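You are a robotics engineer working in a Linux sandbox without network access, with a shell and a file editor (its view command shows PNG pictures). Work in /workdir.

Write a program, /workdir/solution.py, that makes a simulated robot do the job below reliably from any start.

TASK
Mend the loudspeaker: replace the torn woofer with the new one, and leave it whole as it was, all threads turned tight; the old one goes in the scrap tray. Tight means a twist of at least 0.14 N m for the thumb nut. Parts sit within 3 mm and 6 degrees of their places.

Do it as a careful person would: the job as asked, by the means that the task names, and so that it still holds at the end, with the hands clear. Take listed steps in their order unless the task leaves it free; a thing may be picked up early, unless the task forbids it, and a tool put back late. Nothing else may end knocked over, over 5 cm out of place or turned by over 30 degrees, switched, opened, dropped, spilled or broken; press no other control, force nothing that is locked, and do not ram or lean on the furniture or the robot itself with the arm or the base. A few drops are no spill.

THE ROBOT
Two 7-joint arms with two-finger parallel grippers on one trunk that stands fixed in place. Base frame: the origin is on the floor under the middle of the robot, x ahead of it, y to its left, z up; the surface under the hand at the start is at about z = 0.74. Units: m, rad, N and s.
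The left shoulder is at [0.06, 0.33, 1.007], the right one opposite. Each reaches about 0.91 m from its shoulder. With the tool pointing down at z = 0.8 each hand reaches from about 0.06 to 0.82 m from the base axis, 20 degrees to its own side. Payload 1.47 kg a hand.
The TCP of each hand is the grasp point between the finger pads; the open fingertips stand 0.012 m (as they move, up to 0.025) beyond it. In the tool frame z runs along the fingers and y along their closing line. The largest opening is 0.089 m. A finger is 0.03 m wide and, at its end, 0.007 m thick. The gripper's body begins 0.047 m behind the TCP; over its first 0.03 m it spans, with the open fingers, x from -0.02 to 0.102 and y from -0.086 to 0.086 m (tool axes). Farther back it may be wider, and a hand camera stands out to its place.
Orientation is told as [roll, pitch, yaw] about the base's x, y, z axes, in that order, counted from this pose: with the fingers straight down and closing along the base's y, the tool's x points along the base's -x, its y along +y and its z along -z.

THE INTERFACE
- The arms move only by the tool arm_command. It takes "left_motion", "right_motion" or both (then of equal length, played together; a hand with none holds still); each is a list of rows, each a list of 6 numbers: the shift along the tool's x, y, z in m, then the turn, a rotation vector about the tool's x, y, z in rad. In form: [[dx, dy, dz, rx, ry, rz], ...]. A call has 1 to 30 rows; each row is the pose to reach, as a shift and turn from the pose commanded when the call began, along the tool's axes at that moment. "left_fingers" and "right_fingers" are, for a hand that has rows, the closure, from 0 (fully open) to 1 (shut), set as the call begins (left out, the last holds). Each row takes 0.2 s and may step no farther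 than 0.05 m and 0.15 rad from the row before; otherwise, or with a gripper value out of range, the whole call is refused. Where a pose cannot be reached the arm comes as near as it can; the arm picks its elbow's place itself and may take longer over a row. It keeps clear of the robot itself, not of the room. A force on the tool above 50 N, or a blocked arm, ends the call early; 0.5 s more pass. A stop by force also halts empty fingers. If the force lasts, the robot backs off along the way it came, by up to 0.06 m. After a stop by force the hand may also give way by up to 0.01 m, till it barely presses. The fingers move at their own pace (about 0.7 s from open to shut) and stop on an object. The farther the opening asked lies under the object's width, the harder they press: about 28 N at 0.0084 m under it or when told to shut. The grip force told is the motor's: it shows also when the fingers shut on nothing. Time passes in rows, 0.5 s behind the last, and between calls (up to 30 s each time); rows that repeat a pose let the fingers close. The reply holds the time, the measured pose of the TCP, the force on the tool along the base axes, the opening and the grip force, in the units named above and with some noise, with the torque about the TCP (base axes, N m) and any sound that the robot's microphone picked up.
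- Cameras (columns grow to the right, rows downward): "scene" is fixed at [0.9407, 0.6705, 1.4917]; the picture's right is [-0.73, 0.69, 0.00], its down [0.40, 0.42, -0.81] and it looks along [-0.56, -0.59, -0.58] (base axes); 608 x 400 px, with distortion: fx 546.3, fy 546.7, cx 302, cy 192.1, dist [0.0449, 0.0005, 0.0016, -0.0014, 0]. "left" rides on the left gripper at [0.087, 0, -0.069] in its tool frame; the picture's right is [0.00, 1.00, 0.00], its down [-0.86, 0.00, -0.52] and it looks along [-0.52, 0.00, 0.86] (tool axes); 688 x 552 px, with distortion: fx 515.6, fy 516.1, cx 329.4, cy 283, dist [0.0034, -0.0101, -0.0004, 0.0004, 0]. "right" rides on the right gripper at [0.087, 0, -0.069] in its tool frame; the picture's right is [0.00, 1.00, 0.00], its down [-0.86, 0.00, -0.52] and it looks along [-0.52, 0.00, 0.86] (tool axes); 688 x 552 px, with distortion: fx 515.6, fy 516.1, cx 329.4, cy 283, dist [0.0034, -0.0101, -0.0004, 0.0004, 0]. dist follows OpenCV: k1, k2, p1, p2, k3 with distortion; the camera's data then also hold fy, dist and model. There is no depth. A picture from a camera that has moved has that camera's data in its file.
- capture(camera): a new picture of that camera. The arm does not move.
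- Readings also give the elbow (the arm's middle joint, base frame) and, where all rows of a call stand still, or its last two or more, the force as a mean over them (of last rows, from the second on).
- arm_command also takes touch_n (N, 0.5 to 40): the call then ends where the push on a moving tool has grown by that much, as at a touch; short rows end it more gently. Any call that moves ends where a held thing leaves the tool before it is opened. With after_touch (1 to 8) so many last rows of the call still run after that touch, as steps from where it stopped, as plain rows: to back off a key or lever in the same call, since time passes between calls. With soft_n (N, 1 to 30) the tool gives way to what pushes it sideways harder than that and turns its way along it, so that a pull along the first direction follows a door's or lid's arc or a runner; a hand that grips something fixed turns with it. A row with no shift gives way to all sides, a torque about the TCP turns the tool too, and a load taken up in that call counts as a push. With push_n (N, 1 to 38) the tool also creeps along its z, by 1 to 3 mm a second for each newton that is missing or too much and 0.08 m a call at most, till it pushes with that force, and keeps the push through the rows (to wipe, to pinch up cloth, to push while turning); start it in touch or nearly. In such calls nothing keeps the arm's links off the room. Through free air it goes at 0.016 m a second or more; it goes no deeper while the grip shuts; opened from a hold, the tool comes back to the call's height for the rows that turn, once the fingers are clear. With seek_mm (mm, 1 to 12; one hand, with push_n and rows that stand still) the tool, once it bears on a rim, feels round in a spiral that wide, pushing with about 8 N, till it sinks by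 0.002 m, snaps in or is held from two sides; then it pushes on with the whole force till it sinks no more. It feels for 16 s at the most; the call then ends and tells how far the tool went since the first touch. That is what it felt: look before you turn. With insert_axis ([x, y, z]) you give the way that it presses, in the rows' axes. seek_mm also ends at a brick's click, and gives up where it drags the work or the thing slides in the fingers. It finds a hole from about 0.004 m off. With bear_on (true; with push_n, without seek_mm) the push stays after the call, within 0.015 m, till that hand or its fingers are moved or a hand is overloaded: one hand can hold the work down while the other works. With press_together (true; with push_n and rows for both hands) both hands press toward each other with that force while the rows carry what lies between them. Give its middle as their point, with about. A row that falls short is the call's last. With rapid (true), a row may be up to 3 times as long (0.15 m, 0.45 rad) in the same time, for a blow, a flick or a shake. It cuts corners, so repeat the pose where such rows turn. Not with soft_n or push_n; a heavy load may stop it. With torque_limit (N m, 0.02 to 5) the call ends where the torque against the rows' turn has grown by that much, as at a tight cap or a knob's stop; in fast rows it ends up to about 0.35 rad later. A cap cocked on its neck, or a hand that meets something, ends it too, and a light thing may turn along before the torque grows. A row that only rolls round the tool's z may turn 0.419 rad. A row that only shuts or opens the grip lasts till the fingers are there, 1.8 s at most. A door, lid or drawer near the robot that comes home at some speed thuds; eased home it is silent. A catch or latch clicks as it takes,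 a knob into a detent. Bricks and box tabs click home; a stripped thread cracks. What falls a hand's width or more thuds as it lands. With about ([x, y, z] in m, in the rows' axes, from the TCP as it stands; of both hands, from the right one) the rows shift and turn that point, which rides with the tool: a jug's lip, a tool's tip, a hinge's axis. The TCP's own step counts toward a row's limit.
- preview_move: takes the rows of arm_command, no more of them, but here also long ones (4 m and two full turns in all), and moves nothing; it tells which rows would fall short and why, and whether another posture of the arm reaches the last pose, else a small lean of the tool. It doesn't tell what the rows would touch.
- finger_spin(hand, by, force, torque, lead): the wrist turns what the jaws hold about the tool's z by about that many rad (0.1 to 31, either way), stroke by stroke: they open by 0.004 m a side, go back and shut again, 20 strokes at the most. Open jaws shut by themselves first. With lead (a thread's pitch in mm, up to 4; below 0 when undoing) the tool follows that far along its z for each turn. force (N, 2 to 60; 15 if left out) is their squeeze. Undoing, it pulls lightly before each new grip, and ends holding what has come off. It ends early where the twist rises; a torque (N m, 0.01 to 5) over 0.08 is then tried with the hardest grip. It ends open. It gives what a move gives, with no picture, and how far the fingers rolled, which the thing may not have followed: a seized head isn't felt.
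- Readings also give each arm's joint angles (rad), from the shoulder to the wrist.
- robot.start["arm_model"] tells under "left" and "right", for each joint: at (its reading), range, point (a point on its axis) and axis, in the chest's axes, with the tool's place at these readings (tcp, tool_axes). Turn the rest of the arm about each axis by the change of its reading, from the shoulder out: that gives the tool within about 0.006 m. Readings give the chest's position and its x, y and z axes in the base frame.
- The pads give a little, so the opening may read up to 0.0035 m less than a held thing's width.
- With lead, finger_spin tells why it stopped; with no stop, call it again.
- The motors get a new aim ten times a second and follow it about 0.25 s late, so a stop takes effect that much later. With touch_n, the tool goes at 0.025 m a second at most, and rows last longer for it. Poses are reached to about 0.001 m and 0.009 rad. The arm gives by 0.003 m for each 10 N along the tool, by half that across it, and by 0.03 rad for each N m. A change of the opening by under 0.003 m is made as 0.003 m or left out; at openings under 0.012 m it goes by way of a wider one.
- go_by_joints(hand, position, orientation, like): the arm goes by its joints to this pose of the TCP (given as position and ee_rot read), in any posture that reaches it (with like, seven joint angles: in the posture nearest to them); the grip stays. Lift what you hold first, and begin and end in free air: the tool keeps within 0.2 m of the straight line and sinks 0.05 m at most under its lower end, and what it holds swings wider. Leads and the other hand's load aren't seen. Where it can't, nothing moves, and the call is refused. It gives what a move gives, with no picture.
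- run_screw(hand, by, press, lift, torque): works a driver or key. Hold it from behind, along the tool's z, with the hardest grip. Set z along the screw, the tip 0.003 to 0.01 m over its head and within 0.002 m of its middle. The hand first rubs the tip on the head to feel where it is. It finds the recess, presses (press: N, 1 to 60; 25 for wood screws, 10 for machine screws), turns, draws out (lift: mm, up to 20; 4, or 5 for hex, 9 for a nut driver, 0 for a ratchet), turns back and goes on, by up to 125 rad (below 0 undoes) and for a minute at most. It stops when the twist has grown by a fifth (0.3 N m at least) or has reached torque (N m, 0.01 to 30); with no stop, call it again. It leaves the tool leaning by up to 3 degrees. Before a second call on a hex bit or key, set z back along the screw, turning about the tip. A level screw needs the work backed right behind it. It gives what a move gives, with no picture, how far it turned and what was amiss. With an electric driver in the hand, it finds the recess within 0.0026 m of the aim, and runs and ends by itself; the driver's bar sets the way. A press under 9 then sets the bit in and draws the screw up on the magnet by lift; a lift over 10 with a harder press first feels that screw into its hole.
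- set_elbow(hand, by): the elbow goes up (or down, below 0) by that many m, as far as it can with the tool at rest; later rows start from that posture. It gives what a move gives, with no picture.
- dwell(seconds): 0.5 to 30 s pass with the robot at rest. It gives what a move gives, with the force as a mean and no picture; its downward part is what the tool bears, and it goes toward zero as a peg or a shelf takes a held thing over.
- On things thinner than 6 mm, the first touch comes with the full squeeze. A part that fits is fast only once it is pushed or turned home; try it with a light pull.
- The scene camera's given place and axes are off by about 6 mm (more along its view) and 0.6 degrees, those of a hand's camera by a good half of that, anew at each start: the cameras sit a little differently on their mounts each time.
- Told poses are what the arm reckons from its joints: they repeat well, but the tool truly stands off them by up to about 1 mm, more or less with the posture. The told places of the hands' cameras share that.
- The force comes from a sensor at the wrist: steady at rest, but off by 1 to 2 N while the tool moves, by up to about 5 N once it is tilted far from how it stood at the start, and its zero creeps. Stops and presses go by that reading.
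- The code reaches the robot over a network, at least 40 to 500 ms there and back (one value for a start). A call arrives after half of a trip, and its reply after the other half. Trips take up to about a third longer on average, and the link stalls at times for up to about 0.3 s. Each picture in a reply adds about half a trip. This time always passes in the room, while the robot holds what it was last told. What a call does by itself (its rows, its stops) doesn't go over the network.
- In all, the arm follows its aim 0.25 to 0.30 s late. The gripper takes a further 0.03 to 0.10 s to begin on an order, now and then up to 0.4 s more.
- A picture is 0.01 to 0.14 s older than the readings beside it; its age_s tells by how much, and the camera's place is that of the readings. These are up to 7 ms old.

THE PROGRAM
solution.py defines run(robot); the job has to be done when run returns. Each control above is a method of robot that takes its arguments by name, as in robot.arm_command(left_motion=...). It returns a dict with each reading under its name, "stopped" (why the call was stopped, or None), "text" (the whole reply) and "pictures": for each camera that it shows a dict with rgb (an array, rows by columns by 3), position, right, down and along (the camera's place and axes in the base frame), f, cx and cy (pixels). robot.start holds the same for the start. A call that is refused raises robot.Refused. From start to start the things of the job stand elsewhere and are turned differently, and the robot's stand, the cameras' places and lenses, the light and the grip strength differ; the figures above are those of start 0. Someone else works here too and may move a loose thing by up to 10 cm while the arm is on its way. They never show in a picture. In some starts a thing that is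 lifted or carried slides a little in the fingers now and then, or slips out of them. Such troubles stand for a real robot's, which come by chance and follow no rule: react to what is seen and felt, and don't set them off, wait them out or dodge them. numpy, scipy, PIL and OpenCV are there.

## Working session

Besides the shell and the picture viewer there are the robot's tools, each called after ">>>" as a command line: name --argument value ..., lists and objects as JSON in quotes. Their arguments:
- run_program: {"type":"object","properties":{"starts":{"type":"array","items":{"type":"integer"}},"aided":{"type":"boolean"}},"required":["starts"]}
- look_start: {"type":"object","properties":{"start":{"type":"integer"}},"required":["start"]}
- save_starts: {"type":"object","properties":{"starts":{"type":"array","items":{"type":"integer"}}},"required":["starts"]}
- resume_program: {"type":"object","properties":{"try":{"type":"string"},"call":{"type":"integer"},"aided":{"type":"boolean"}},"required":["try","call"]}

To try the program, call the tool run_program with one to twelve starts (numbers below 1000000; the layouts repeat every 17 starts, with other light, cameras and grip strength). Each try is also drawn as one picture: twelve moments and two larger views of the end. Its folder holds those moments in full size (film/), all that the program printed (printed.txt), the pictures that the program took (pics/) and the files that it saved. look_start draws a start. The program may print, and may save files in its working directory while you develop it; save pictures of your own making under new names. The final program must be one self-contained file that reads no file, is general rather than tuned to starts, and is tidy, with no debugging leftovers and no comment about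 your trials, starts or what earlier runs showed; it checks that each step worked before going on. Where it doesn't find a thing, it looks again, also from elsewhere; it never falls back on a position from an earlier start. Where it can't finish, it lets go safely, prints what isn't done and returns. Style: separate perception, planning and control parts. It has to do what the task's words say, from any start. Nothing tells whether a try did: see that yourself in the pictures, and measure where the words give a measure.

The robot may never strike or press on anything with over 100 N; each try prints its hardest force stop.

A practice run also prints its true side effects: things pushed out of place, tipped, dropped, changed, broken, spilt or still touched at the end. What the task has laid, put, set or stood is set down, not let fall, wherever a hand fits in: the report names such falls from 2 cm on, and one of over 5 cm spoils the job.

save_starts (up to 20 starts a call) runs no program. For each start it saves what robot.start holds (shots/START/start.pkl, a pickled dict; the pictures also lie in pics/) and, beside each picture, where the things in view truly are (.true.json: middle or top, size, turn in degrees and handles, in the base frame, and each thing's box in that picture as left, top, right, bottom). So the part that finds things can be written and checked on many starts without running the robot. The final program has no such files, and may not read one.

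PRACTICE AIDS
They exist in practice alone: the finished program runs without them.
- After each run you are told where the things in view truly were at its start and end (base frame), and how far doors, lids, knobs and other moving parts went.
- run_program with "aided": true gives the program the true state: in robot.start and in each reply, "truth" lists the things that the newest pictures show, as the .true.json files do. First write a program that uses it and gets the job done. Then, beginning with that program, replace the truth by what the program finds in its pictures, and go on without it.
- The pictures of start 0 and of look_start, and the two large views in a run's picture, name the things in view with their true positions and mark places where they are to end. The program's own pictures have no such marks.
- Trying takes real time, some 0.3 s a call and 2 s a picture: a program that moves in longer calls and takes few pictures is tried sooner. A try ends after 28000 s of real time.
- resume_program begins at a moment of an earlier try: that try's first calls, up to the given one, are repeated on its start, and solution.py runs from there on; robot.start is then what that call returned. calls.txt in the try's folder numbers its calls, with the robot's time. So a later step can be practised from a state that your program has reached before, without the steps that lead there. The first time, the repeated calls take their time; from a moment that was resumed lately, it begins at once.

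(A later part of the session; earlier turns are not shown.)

View /workdir/tmp/m.png

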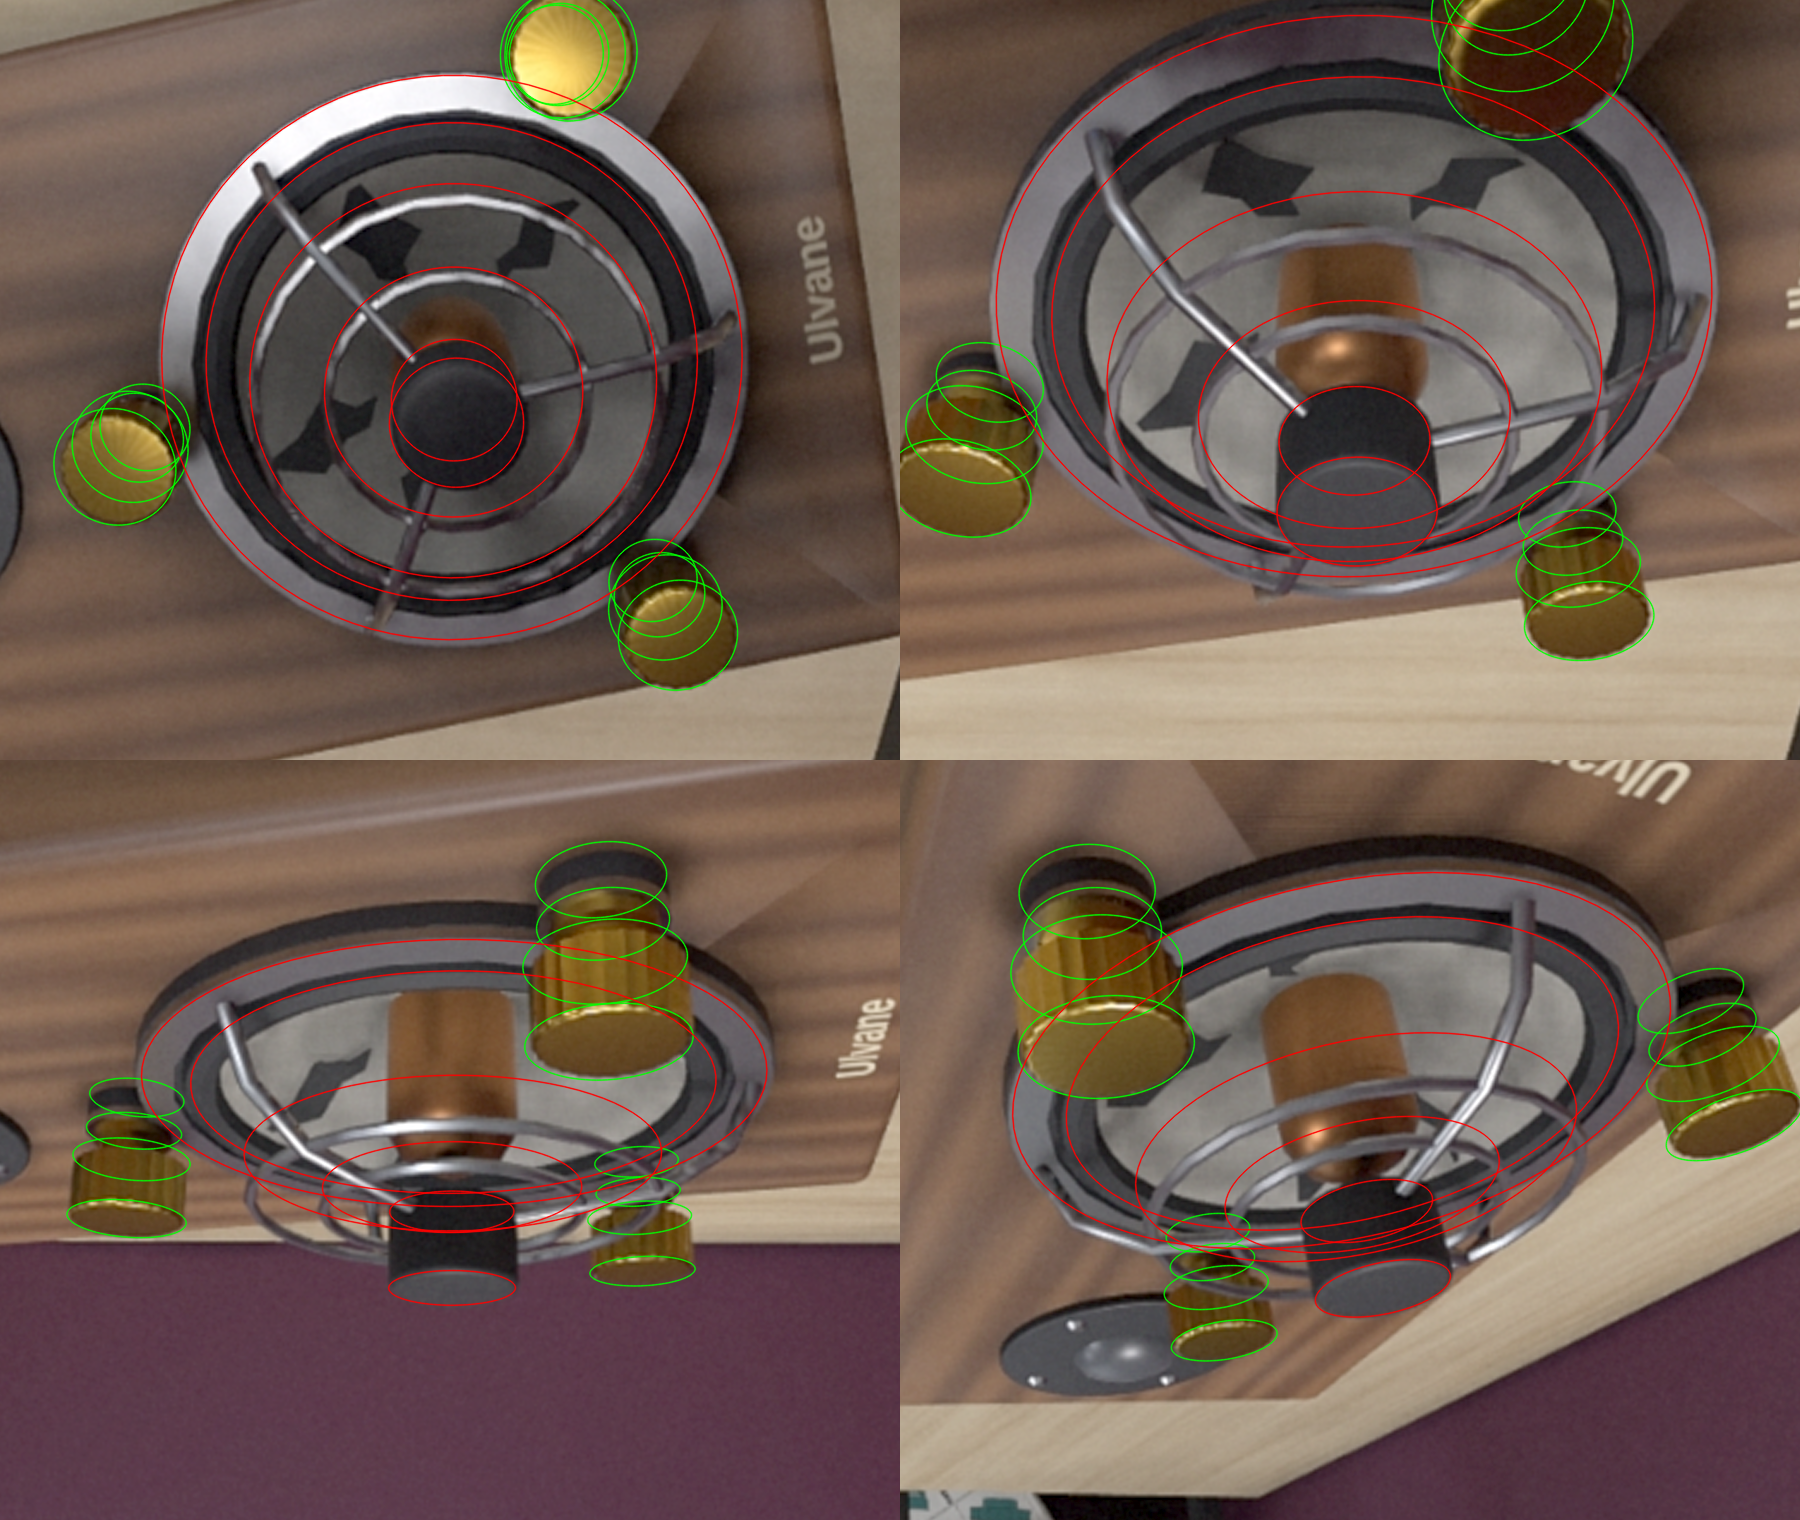

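```bash
cd /workdir; df -h . | tail -1; free -g | head -2; cat > base.py <<'EOF'
import numpy as np, pickle, time, cv2, traceback
from scipy.spatial.transform import Rotation as Rot
np.set_printoptions(precision=4, suppress=True, linewidth=200)
R0 = np.diag([-1.0, 1.0, -1.0])
LOG = open('log.txt', 'w', buffering=1)
def log(*a): print(*a, file=LOG)
def rpy(r, p, y):
    return Rot.from_euler('xyz', [r, p, y]).as_matrix() @ R0
def wrap(a): return (a+np.pi)%(2*np.pi)-np.pi
def home_yaw(p): return np.arctan2(p[1]-0.33, p[0]-0.06)+np.pi
def U(a): return np.array([np.cos(a), np.sin(a), 0])
Z = np.array([0,0,1.0])
class Arm:
    n = 0
    def __init__(s, robot, side):
        s.robot, s.side = robot, side
        s.take(robot.start); s.sync(); s.f0 = np.zeros(3)
    def take(s, r):
        s.r = r
        s.p = np.array(r[s.side+'_position']); s.R = rpy(*r[s.side+'_ee_rot'])
        s.f = np.array(r.get(s.side+'_mean force', r[s.side+'_contact_force'])); s.m = np.array(r[s.side+'_moment'])
        s.w = r[s.side+'_grip_width']; s.q = r[s.side+'_joint angles']
        return r
    def sync(s): s.cp, s.cR = s.p.copy(), s.R.copy()
    @property
    def yaw(s): return np.arctan2(-s.cR[1,0], -s.cR[0,0])
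    def cmd(s, rows, width=None, tag='cmd', **kw):
        rows = [[float(v) for v in r] for r in rows]
        a = {s.side+'_motion': rows}
        if width is not None: a[s.side+'_fingers'] = float(np.clip(1-width/0.089,0,1))
        r = s.take(s.robot.arm_command(**a, **kw))
        if r['stopped'] or 'out of reach' in r['text'] or 'push_n' in kw: s.sync()
        else: s.cp, s.cR = s.cp + s.cR@rows[-1][:3], s.cR@Rot.from_rotvec(rows[-1][3:]).as_matrix()
        s.show(tag)
        return r
    def move(s, p, R=None, width=None, step=0.04, hold=0, **kw):
        R = s.cR if R is None else R
        d = s.cR.T @ (np.array(p) - s.cp); rv = Rot.from_matrix(s.cR.T @ R).as_rotvec()
        n = min(30-hold, max(1, int(np.ceil(max(np.linalg.norm(d)/step, np.linalg.norm(rv)/0.14)))))
        rows = [np.r_[d, rv]*(i+1)/n for i in range(n)]
        return s.cmd(rows+[rows[-1]]*hold, width, 'move %s'%np.array(p), **kw)
    def roll(s, a, dz=0, width=None, step=0.41, pre=0, **kw):
        k = int(np.ceil(abs(a)/step))
        return s.cmd([[0]*6]*pre+[[0,0,dz*(i+1)/k,0,0,a*(i+1)/k] for i in range(k)], width, 'roll %.2f'%a, **kw)
    def go(s, p, yaw, width=None):
        da = wrap(yaw-home_yaw(p)) - wrap(s.yaw-home_yaw(s.cp)) + wrap(home_yaw(p)-home_yaw(s.cp))
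        if abs(da) > 0.6: s.roll(-(da - np.clip(da,-0.3,0.3)))
        s.move(p, rpy(0,0,yaw), width)
    def settle(s, p, yaw):
        for i in range(3):
            e = np.array(p)-s.p
            if np.linalg.norm(e) < 0.0005: break
            s.move(s.cp+e*0.8)
    def joints(s, p, yaw):
        s.call('go_by_joints', hand='left', position=[float(v) for v in p], orientation=[0,0,float(wrap(yaw))], like=[float(np.pi-home_yaw(p)),0.1,0,1.8,0,1.2,float(wrap(yaw-home_yaw(p)))])
        s.cp, s.cR = np.array(p,float), rpy(0,0,yaw)
    def grip(s, width):
        return s.cmd([[0]*6], width, 'grip')
    def call(s, name, **kw):
        r = s.take(getattr(s.robot, name)(**kw)); s.sync(); s.show(name); return r
    def show(s, tag):
        r = s.r
        extra = [l for l in r['text'].split('\n') if not l.startswith(('left_','right_','chest','clock','truth', 'left joints allow','stopped'))]
        log(tag, 't', r['clock'], 'p', s.p, r[s.side+'_ee_rot'], 'F', s.f, 'M', s.m, 'w', s.w, r[s.side+'_grip_force'], 'q7', s.q[6], r['stopped'] or '', extra or '')
    def snap(s, name, camera=None):
        r = s.robot.capture(camera=camera or s.side)
        pic = dict(r['pictures'][camera or s.side]); pic['png'] = cv2.imencode('.png', pic.pop('rgb'))[1]
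        Arm.n += 1
        pickle.dump(dict(pic=pic, truth=r.get('truth'), p=s.p, R=s.R, w=s.w, q=s.q), open('v%03d_%s.pkl'%(Arm.n,name),'wb'))
        log('  snap', Arm.n, name)
        for t in r.get('truth', []):
            if 'centre' in t: T.setdefault(t['name'], []); 
        for k in T:
            if truth(r,k): T[k] = truth(r,k)
        return r
T = {}
def truth(r, name):
    return [t for t in r['truth'] if t['name']==name and 'centre' in t]
def tr(name):
    log('     true', name, [(t['centre'], t['yaw'], t['tilt']) for t in T[name]])
def axis(t):
    return np.array(t['centre']) - 0.007*U(np.radians(t['yaw']))
EOF
cat > ex1.py <<'EOF'
def run(robot):
    try: job(robot)
    except Exception: log(traceback.format_exc()); print('EXC')
def job(robot):
    L = Arm(robot,'left'); Rr = Arm(robot,'right')
    Rr.move([0.25,-0.45,1.1], rpy(0,0,0))
    L.joints([0.42,0.33,1.2], np.pi); L.snap('survey'); L.snap('scene','scene')
    L.go([0.42,0.33,1.2], 0.5); L.snap('survey')
    L.go([0.4,0.0,1.2], 0); L.snap('survey')
    def studs():
        t = T['speaker cabinet'][0]; a = np.radians(t['yaw'])
        c = np.array(t['centre'])*[1,1,0] - 0.042*U(a)
        return c, a, [c+0.062*U(a+k*2*np.pi/3) for k in range(3)]
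    def views(name, c, z, ws=(-2.1,0,2.1)):
        for w in ws:
            L.go([c[0],c[1],z], home_yaw(c)+w, 0.089); L.snap(name)
    c, a, S = studs(); log(c, a, S); tr('thumb nut')
    L.joints(c+1.05*Z, home_yaw(c)); L.snap('far')
    views('cal', c, 0.98, (-2.4,-0.8,0.8,2.4))
    L.go(c+0.94*Z, L.yaw, 0.0); L.grip(0); L.move(c+0.933*Z)
    L.move(c+0.92*Z, step=0.001, touch_n=2); L.call('dwell', seconds=0.5)
    L.move(c+0.96*Z, rpy(0,0,L.yaw))
    park = lambda k: studs()[0] + [0.085,0.085,0.135][k]*U(studs()[1]) + [0.0,0.052,-0.052][(k+1)%3 if k<2 else 1]*U(studs()[1]+np.pi/2)
    for k in range(3):
        n = min((np.array(t['centre']) for t in T['thumb nut']), key=lambda p: np.linalg.norm((p-studs()[2][k])[:2]))*[1,1,0]
        y0 = home_yaw(n)-2.85
        L.go(n+0.94*Z, y0, 0.028); L.settle(n+0.94*Z, y0); L.snap('abovenut')
        L.move(n+0.904*Z); f0 = L.f.copy()
        for i in range(10):
            L.grip(0.0)
            if i == 0 and k == 0:
                for j in range(4): L.roll(-0.08)
                L.roll(-5.38, -0.0019)
            else: L.roll(-5.7, -0.0019)
            if L.f[2]-f0[2] > -1.2 and i > 2: break
            L.grip(0.028)
            rows = [[0,0,-0.012,0,0,0]]+[[0,0,-0.012,0,0,5.7*(j+1)/14] for j in range(14)]+[[0,0,0.001+(0.0009 if i<3 else 0),0,0,5.7]]
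            L.cmd(rows, tag='back')
        log('strokes', i+1); L.snap('nutoff'); tr('thumb nut')
        L.move(L.cp+0.015*Z, step=0.005, touch_n=4); L.snap('nutheld'); tr('thumb nut')
        pk = park(k)
        L.go(pk+L.cp[2]*Z, L.yaw-0.5); L.snap('nutheld')
        L.move(pk+0.906*Z); L.move(pk+0.888*Z, step=0.001, touch_n=2)
        L.snap('nutdown'); tr('thumb nut'); L.grip(0.032); L.move(pk+0.94*Z, rpy(0,0,L.yaw)); L.snap('nutparked'); tr('thumb nut')
    c, a, S = studs()
    views('nonuts', c, 0.98)
    def free_spot():
        best = None
        for x in np.arange(0.36,0.72,0.02):
            for y in np.arange(-0.1,0.62,0.02):
                p = np.array([x,y,0]); t = T['speaker cabinet'][0]; d = p-np.array(t['centre'])*[1,1,0]; aa = np.radians(t['yaw'])
                dc = np.hypot(max(abs(d@U(aa))-0.125,0), max(abs(d@U(aa+np.pi/2))-0.078,0))
                do = min(np.linalg.norm((p-T[k][0]['centre'])[:2]) for k in ['new woofer','scrap tray'])-0.11
                rr = np.hypot(x-0.06,y-0.33)
                if 0.33 < rr < 0.68:
                    sc = min(dc-0.11, do-0.075, 0.02) - 0.01*np.linalg.norm(p-c)
                    if best is None or sc > best[0]: best = (sc, p)
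        log('spot', best); return best[1]
    def near_yaw(p, a, want=0):
        return min((a+np.pi+k*2*np.pi/3+np.pi for k in range(3)), key=lambda y: abs(wrap(y-home_yaw(p)-want)))
    def ear_yaw(p, a, want=0):
        return min((a+np.pi+k*2*np.pi/3 for k in range(3)), key=lambda y: abs(wrap(y-home_yaw(p)-want)))
    def pick(name, p, yaw, z):
        p = p*[1,1,0]
        L.go(p+max(z+0.05, L.cp[2])*Z, yaw, 0.034); L.move(p+(z+0.04)*Z); L.settle(p+(z+0.04)*Z, yaw); L.snap('above'+name)
        L.move(p+z*Z, step=0.01, touch_n=5); L.grip(0); L.snap('grip'+name)
        L.move(L.cp+0.02*Z, step=0.004); L.snap('lift'+name)
    def put(name, p, yaw, z):
        p = p*[1,1,0]
        L.go(p+L.cp[2]*Z, yaw); L.snap('carry'+name); L.move(p+(z+0.006)*Z); L.snap('low'+name)
        L.move(p+(z-0.006)*Z, step=0.001, touch_n=3); L.grip(0.034); L.move(p+(z+0.05)*Z, rpy(0,0,yaw)); L.snap('put'+name)
    gy = ear_yaw(c, a)
    pick('guard', c, gy, 0.9178); tr('wire guard'); L.move(c+0.96*Z)
    g = free_spot(); put('guard', g, gy, 0.9178-0.126); tr('wire guard')
    views('guardtable', g, 0.9, (0,)); L.move(g+0.98*Z)
    views('noguard', c, 0.98)
    pick('old', c, gy, 0.889); tr('torn woofer'); L.move(c+0.985*Z, step=0.01); L.snap('heldold')
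    t = np.array(T['scrap tray'][0]['centre'])*[1,1,0]
    d = t-[0.06,0.33,0]; t = t - d/np.linalg.norm(d)*max(0, np.linalg.norm(d)-0.69)
    put('old', t, home_yaw(t), 0.889-0.062); tr('torn woofer'); L.move(t+0.98*Z); L.snap('intray')
    L.go(c+0.98*Z, L.yaw)
    views('empty', c, 0.98); views('empty', c, 0.93, (0,)); L.move(c+0.98*Z)
    w = axis(T['new woofer'][0])*[1,1,0]
    L.go(w+0.98*Z, home_yaw(w)); L.snap('newfar'); views('new', w, 0.93); tr('new woofer')
    w = axis(T['new woofer'][0]); wa = np.radians(T['new woofer'][0]['yaw']); wy = ear_yaw(w, wa)
    pick('new', w, wy, 0.827); tr('new woofer'); L.move(w*[1,1,0]+0.985*Z); L.snap('heldnew')
    def fit_on(name, key, yaw, z):
        c, a, S = studs()
        L.go(c+L.cp[2]*Z, yaw); L.snap('over'+name); tr(key)
        L.move(c+(z+0.017)*Z, step=0.01, touch_n=4); L.settle(c+(z+0.017)*Z, yaw); L.snap('hover'+name); tr(key); tr('speaker cabinet')
        L.move(L.cp-0.02*Z, step=0.001, touch_n=4); L.snap('down'+name); tr(key)
        if L.p[2] > z+0.003:
            L.cmd([[0]*6]*3, tag='seek', push_n=8, seek_mm=3); L.snap('seek'+name); tr(key)
        L.grip(0.034); L.move(L.p+0.06*Z, rpy(0,0,yaw)); L.snap('put'+name); tr(key)
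    c, a, S = studs()
    fit_on('new', 'new woofer', wy+wrap(3*(a-wa))/3, 0.889)
    views('newin', c, 0.98, (-1.5,1.5))
    L.go(g+0.98*Z, gy); L.snap('guardfar')
    t = T['wire guard'][0]; ga = np.radians(t['yaw']); gy = ear_yaw(g, ga)
    pick('guard2', axis(t), gy, 0.9178-0.126); L.move(L.cp*[1,1,0]+0.965*Z)
    c, a, S = studs()
    fit_on('guard', 'wire guard', gy+wrap(3*(a-ga))/3, 0.9178)
    views('guardin', c, 0.98, (-1.5,1.5))
    for k in range(3):
        pk = park(k); L.go(pk+0.97*Z, home_yaw(pk)+2.5); L.snap('findnut')
        n = min((np.array(t['centre']) for t in T['thumb nut']), key=lambda p: np.linalg.norm((p-pk)[:2]))*[1,1,0]
        pick('nut', n, L.yaw, 0.898); L.move(n+0.935*Z)
        s = studs()[2][k]; y0 = home_yaw(s)+2.85
        L.go(s+0.935*Z, y0); L.move(s+0.916*Z); L.settle(s+0.916*Z, y0); L.snap('hovernut'); tr('thumb nut'); f0 = L.f.copy()
        L.move(L.cp-0.014*Z, step=0.001, touch_n=2); L.snap('nuton'); tr('thumb nut')
        L.move(L.cp-0.001*Z)
        L.roll(5.7, 0.0009); L.snap('nutturned'); tr('thumb nut')
        L.move(L.cp+0.0025*Z, step=0.001)
        if L.f[2]-f0[2] > -1.5:
            log('not engaged'); L.move(L.cp+0.005*Z); L.snap('notengaged'); return
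        L.move(L.cp-0.0015*Z)
        for i in range(9):
            L.grip(0.028)
            rows = [[0,0,-0.012,0,0,0]]+[[0,0,-0.012,0,0,-(L.q[6]+2.85+0.0)*0-TURN*(j+1)/14] for j in range(14)]+[[0,0,0,0,0,-TURN]]
            L.cmd(rows, tag='back'); L.grip(0)
            r = L.roll(5.7, 0.0009, step=0.41 if i<4 else 0.2, torque_limit=0.06)
            if r['stopped']: break
        L.snap('nutseated'); tr('thumb nut')
        for j in range([4,8,20][k]):
            L.roll(0.05)
            if k<2 and abs(L.m[2])>[0.2,0.3][k]: break
        L.grip(0.028); L.move(L.p*[1,1,0]+0.94*Z, rpy(0,0,L.yaw)); L.snap('nutdone'); tr('thumb nut')
    views('done', c, 0.98, (0,))
TURN = 5.7
EOF
cat base.py ex1.py > solution.py
```

```text
/dev/vda        252G  1.5G   80G   2% /
               total        used        free      shared  buff/cache   available
Mem:               3           0           3           0           0           3
```

>>> run_program --starts '[0,1,2,7,9,10,14,16]' --aided true

```text
start 0: the program ran to its end; ended at 548 s after 355 calls; force stops 0; side effects: spk nut is still touched; picture: runs/006_start0/film.png
truly, at the start (base frame, m): speaker cabinet middle [0.627, 0.128, 0.807], turned -78.0 degrees; new woofer middle [0.425, 0.396, 0.781], turned -119.0 degrees; wire guard middle [0.62, 0.162, 0.884], turned -78.0 degrees; thumb nut middle [0.632, 0.108, 0.877], turned -78.0 degrees; thumb nut middle [0.664, 0.211, 0.877], turned -78.0 degrees; thumb nut middle [0.559, 0.188, 0.877], turned -78.0 degrees; torn woofer middle [0.62, 0.162, 0.843], turned -78.0 degrees; scrap tray top [0.516, -0.178, 0.744], turned -69.0 degrees; blue spares tray middle [0.429, 0.402, 0.746], turned -119.0 degrees; scrap tray middle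 [0.516, -0.178, 0.752], turned -69.0 degrees
truly, at the end (base frame, m): speaker cabinet middle [0.624, 0.126, 0.807], turned -76.0 degrees; new woofer middle [0.615, 0.16, 0.843], turned -76.0 degrees; wire guard middle [0.616, 0.161, 0.884], turned -76.0 degrees; thumb nut middle [0.629, 0.106, 0.882], turned -18.0 degrees; thumb nut middle [0.587, 0.075, 0.871], turned 17.0 degrees; thumb nut middle [0.697, 0.048, 0.871], turned 24.0 degrees; torn woofer middle [0.521, -0.184, 0.781], turned -48.0 degrees; scrap tray top [0.516, -0.178, 0.744], turned -69.0 degrees; scrap tray middle [0.516, -0.178, 0.752], turned -69.0 degrees; blue spares tray middle [0.429, 0.402, 0.746], turned -119.0 degrees

start 1: the program ran to its end; ended at 617 s after 358 calls; force stops 7, the hardest at 69 N; side effects: scrap tray was pushed out of place; picture: runs/006_start1/film.png
truly, at the start (base frame, m): speaker cabinet middle [0.493, 0.058, 0.807], turned -127.0 degrees; new woofer middle [0.429, 0.358, 0.781], turned -93.0 degrees; wire guard middle [0.514, 0.086, 0.884], turned -127.0 degrees; thumb nut middle [0.481, 0.042, 0.877], turned -127.0 degrees; thumb nut middle [0.581, 0.084, 0.877], turned -127.0 degrees; thumb nut middle [0.494, 0.149, 0.877], turned -127.0 degrees; torn woofer middle [0.514, 0.086, 0.843], turned -127.0 degrees; scrap tray top [0.413, -0.266, 0.744], turned -78.0 degrees; scrap tray middle [0.413, -0.266, 0.752], turned -78.0 degrees; blue spares tray middle [0.43, 0.366, 0.746], turned -93.0 degrees
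truly, at the end (base frame, m): speaker cabinet middle [0.505, -0.116, 0.807], turned -118.0 degrees; new woofer middle [0.518, 0.081, 0.777], turned 172.0 degrees; wire guard middle [0.528, -0.08, 0.889], turned -109.0 degrees; thumb nut middle [0.514, -0.16, 0.871], turned 164.0 degrees; thumb nut middle [0.456, -0.134, 0.871], turned -36.0 degrees; thumb nut middle [0.492, -0.026, 0.88], turned 82.0 degrees; torn woofer middle [0.522, -0.086, 0.843], turned -118.0 degrees; scrap tray top [0.401, -0.335, 0.744], turned -101.0 degrees; scrap tray middle [0.401, -0.335, 0.752], turned -101.0 degrees

start 2: the program ran to its end; ended at 662 s after 361 calls; force stops 0; side effects: spk nut is still touched; picture: runs/006_start2/film.png
truly, at the start (base frame, m): speaker cabinet middle [0.527, 0.183, 0.807], turned -103.0 degrees; new woofer middle [0.572, 0.431, 0.781], turned -90.0 degrees; wire guard middle [0.535, 0.217, 0.884], turned -103.0 degrees; thumb nut middle [0.522, 0.163, 0.877], turned -103.0 degrees; thumb nut middle [0.596, 0.242, 0.877], turned -103.0 degrees; thumb nut middle [0.491, 0.267, 0.877], turned -103.0 degrees; torn woofer middle [0.535, 0.217, 0.843], turned -103.0 degrees; scrap tray top [0.542, -0.094, 0.744], turned -79.0 degrees; scrap tray middle [0.542, -0.094, 0.752], turned -79.0 degrees
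truly, at the end (base frame, m): speaker cabinet middle [0.536, 0.171, 0.807], turned -104.0 degrees; new woofer middle [0.545, 0.205, 0.843], turned -104.0 degrees; wire guard middle [0.544, 0.205, 0.884], turned -104.0 degrees; thumb nut middle [0.531, 0.152, 0.889], turned -158.0 degrees; thumb nut middle [0.478, 0.142, 0.871], turned -9.0 degrees; thumb nut middle [0.553, 0.084, 0.872], turned 0.0 degrees; torn woofer middle [0.539, -0.076, 0.781], turned -162.0 degrees; scrap tray top [0.542, -0.094, 0.744], turned -79.0 degrees; scrap tray middle [0.542, -0.094, 0.752], turned -79.0 degrees; blue spares tray middle [0.572, 0.438, 0.746], turned -90.0 degrees

start 7: the program ran to its end; ended at 719 s after 435 calls; force stops 2, the hardest at 75 N; side effects: spk nut is still touched; picture: runs/006_start7/film.png
truly, at the start (base frame, m): speaker cabinet middle [0.605, 0.163, 0.807], turned -116.0 degrees; new woofer middle [0.325, 0.321, 0.781], turned -83.0 degrees; wire guard middle [0.62, 0.194, 0.884], turned -116.0 degrees; thumb nut middle [0.596, 0.145, 0.877], turned -116.0 degrees; thumb nut middle [0.686, 0.205, 0.877], turned -116.0 degrees; thumb nut middle [0.588, 0.253, 0.877], turned -116.0 degrees; torn woofer middle [0.62, 0.194, 0.843], turned -116.0 degrees; scrap tray top [0.341, -0.163, 0.744], turned -63.0 degrees; blue spares tray middle [0.324, 0.328, 0.746], turned -83.0 degrees; scrap tray middle [0.341, -0.163, 0.752], turned -63.0 degrees
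truly, at the end (base frame, m): speaker cabinet middle [0.594, 0.164, 0.807], turned -114.0 degrees; new woofer middle [0.752, 0.131, 0.777], turned 49.0 degrees; wire guard middle [0.608, 0.196, 0.884], turned -114.0 degrees; thumb nut middle [0.613, 0.182, 0.865], turned 9.0 degrees; thumb nut middle [0.673, 0.209, 0.882], turned 39.0 degrees; thumb nut middle [0.605, 0.059, 0.871], turned -18.0 degrees; torn woofer middle [0.608, 0.196, 0.843], turned -114.0 degrees; scrap tray top [0.341, -0.163, 0.744], turned -63.0 degrees; blue spares tray middle [0.324, 0.328, 0.746], turned -83.0 degrees

start 9: the program ran to its end; ended at 513 s after 351 calls; force stops 7, the hardest at 66 N; side effects: scrap tray was pushed out of place; picture: runs/006_start9/film.png
truly, at the start (base frame, m): speaker cabinet middle [0.479, 0.065, 0.807], turned -115.0 degrees; new woofer middle [0.441, 0.366, 0.781], turned -85.0 degrees; wire guard middle [0.493, 0.097, 0.884], turned -115.0 degrees; thumb nut middle [0.47, 0.047, 0.877], turned -115.0 degrees; thumb nut middle [0.559, 0.109, 0.877], turned -115.0 degrees; thumb nut middle [0.461, 0.154, 0.877], turned -115.0 degrees; torn woofer middle [0.493, 0.097, 0.843], turned -115.0 degrees; scrap tray top [0.425, -0.256, 0.744], turned -85.0 degrees; scrap tray middle [0.425, -0.256, 0.752], turned -85.0 degrees; blue spares tray middle [0.44, 0.373, 0.746], turned -85.0 degrees
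truly, at the end (base frame, m): speaker cabinet middle [0.538, -0.108, 0.807], turned -114.0 degrees; wire guard middle [0.538, -0.081, 0.89], turned -129.0 degrees; thumb nut middle [0.535, -0.081, 0.866], turned 28.0 degrees; thumb nut middle [0.476, -0.129, 0.871], turned -14.0 degrees; thumb nut middle [0.518, -0.019, 0.881], turned 41.0 degrees; torn woofer middle [0.551, -0.076, 0.843], turned -114.0 degrees; scrap tray top [0.411, -0.308, 0.744], turned -103.0 degrees; scrap tray middle [0.411, -0.308, 0.752], turned -103.0 degrees

start 10: the program ran to its end; ended at 530 s after 341 calls; force stops 0; side effects: spk nut is still touched; picture: runs/006_start10/film.png
truly, at the start (base frame, m): speaker cabinet middle [0.376, 0.075, 0.807], turned -60.0 degrees; new woofer middle [0.355, 0.341, 0.781], turned -102.0 degrees; wire guard middle [0.359, 0.105, 0.884], turned -60.0 degrees; thumb nut middle [0.386, 0.057, 0.877], turned -60.0 degrees; thumb nut middle [0.387, 0.165, 0.877], turned -60.0 degrees; thumb nut middle [0.293, 0.112, 0.877], turned -60.0 degrees; torn woofer middle [0.359, 0.105, 0.843], turned -60.0 degrees; scrap tray top [0.364, -0.213, 0.744], turned -87.0 degrees; scrap tray middle [0.364, -0.213, 0.752], turned -87.0 degrees; blue spares tray middle [0.357, 0.348, 0.746], turned -102.0 degrees
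truly, at the end (base frame, m): speaker cabinet middle [0.382, 0.074, 0.807], turned -60.0 degrees; new woofer middle [0.356, 0.339, 0.781], turned -105.0 degrees; wire guard middle [0.364, 0.104, 0.88], turned -60.0 degrees; thumb nut middle [0.392, 0.057, 0.891], turned 147.0 degrees; thumb nut middle [0.363, 0.012, 0.871], turned 37.0 degrees; thumb nut middle [0.467, 0.022, 0.871], turned 34.0 degrees; torn woofer middle [0.369, -0.219, 0.781], turned -61.0 degrees; scrap tray middle [0.364, -0.213, 0.752], turned -87.0 degrees; blue spares tray middle [0.357, 0.348, 0.746], turned -102.0 degrees

start 14: the program ran to its end; ended at 571 s after 357 calls; force stops 5, the hardest at 67 N; side effects: none; picture: runs/006_start14/film.png
truly, at the start (base frame, m): speaker cabinet middle [0.573, 0.146, 0.807], turned -69.0 degrees; new woofer middle [0.441, 0.467, 0.781], turned -70.0 degrees; wire guard middle [0.561, 0.179, 0.884], turned -69.0 degrees; thumb nut middle [0.58, 0.127, 0.877], turned -69.0 degrees; thumb nut middle [0.598, 0.234, 0.877], turned -69.0 degrees; thumb nut middle [0.496, 0.196, 0.877], turned -69.0 degrees; torn woofer middle [0.561, 0.179, 0.843], turned -69.0 degrees; scrap tray top [0.43, -0.188, 0.744], turned -101.0 degrees; scrap tray middle [0.43, -0.188, 0.752], turned -101.0 degrees; blue spares tray middle [0.438, 0.474, 0.746], turned -70.0 degrees
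truly, at the end (base frame, m): speaker cabinet middle [0.714, 0.039, 0.807], turned -61.0 degrees; new woofer middle [0.818, 0.172, 0.779], turned -63.0 degrees; wire guard middle [0.694, 0.058, 0.89], turned -71.0 degrees; thumb nut middle [0.763, 0.015, 0.872], turned 95.0 degrees; thumb nut middle [0.614, -0.019, 0.749], turned -138.0 degrees; thumb nut middle [0.631, 0.076, 0.881], turned 132.0 degrees; torn woofer middle [0.697, 0.069, 0.843], turned -61.0 degrees; scrap tray top [0.43, -0.188, 0.744], turned -101.0 degrees; scrap tray middle [0.43, -0.188, 0.752], turned -101.0 degrees

start 16: the program ran to its end; ended at 570 s after 368 calls; force stops 0; side effects: none; picture: runs/006_start16/film.png
truly, at the start (base frame, m): speaker cabinet middle [0.529, 0.131, 0.807], turned -92.0 degrees; new woofer middle [0.463, 0.379, 0.781], turned -71.0 degrees; wire guard middle [0.531, 0.166, 0.884], turned -92.0 degrees; thumb nut middle [0.528, 0.111, 0.877], turned -92.0 degrees; thumb nut middle [0.586, 0.202, 0.877], turned -92.0 degrees; thumb nut middle [0.478, 0.207, 0.877], turned -92.0 degrees; torn woofer middle [0.531, 0.166, 0.843], turned -92.0 degrees; scrap tray top [0.575, -0.179, 0.744], turned -88.0 degrees; blue spares tray middle [0.461, 0.386, 0.746], turned -71.0 degrees; scrap tray middle [0.575, -0.179, 0.752], turned -88.0 degrees
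truly, at the end (base frame, m): speaker cabinet middle [0.529, 0.131, 0.807], turned -92.0 degrees; new woofer middle [0.463, 0.379, 0.781], turned -71.0 degrees; wire guard middle [0.7, 0.353, 0.758], turned -92.0 degrees; thumb nut middle [0.697, 0.298, 0.751], turned -62.0 degrees; thumb nut middle [0.577, 0.037, 0.872], turned 25.0 degrees; torn woofer middle [0.544, -0.157, 0.781], turned -165.0 degrees; scrap tray top [0.575, -0.179, 0.744], turned -88.0 degrees; scrap tray middle [0.575, -0.179, 0.752], turned -88.0 degrees
```

```bash
cd /workdir; for d in runs/006*; do echo $d $(wc -l < $d/log.txt) $(grep -c strokes $d/log.txt); tail -2 $d/log.txt | cut -c1-200; done
```

```text
runs/006_start0 395 3
move [0.6287 0.107  0.9153] t 547.8 p [0.6286 0.1064 0.909 ] [0.0, -0.002, -0.082] F [ 4.8 -1.6 -9.9] M [-0.03 -0.09 -0.03] w 0.0208 27.7 q7 -2.803  
  snap 86 notengaged
runs/006_start1 398 3
move [ 0.5171 -0.1602  0.9293] t 616.7 p [ 0.5166 -0.1607  0.9295] [0.052, -0.031, 1.307] F [ 0.3  0.6 -0.2] M [-0.09  0.03  0.02] w 0.0 19.9 q7 -1.033  ['stops so far: 7, the hardest at 69 N']
  snap 86 notengaged
runs/006_start10 379 3
move [0.3924 0.0562 0.9168] t 529.4 p [0.3922 0.0566 0.9172] [-0.004, 0.002, -0.392] F [ 0.7 -0.5 -0.3] M [0.1  0.11 0.  ] w 0.0184 27.6 q7 -2.765  
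  snap 84 notengaged
runs/006_start14 396 3
move [0.707  0.0664 0.9439] t 570.9 p [0.7073 0.0667 0.9444] [0.002, -0.011, -0.431] F [ 0.1 -0.2  0. ] M [0.05 0.02 0.01] w 0.0 22.7 q7 -3.065  ['stops so far: 7, the hardest at 67 N']
  snap 85 notengaged
runs/006_start16 408 3
move [0.5925 0.0014 1.0496] t 569.9 p [0.593  0.0014 1.049 ] [0.007, 0.052, -0.442] F [-0.3 -0.5 -0.7] M [ 0.07 -0.04 -0.02] w 0.0 22.9 q7 -3.002  
  snap 86 notengaged
runs/006_start2 400 3
move [0.5311 0.1515 0.9169] t 661.0 p [0.5313 0.1519 0.9164] [-0.002, -0.002, -0.068] F [ 0.   0.  -0.1] M [-0.01  0.01 -0.01] w 0.0141 27.9 q7 -2.119  
  snap 85 notengaged
runs/006_start7 480 3
move [0.6722 0.2077 0.9159] t 719.0 p [0.6724 0.2079 0.91  ] [-0.003, 0.002, 0.098] F [ 0.8 -3.2 -8.8] M [ 0.03 -0.19 -0.02] w 0.0204 28.1 q7 -2.639  ['stops so far: 2, the hardest at 75 N']
  snap 95 notengaged
runs/006_start9 391 3
move [ 0.5305 -0.1263  0.9073] t 513.1 p [ 0.5296 -0.1265  0.907 ] [0.003, 0.01, -0.473] F [ 0.   0.2 -0.1] M [-0.04 -0.02 -0.01] w 0.0 22.1 q7 -2.608  ['stops so far: 7, the hardest at 66 N']
  snap 86 notengaged
```

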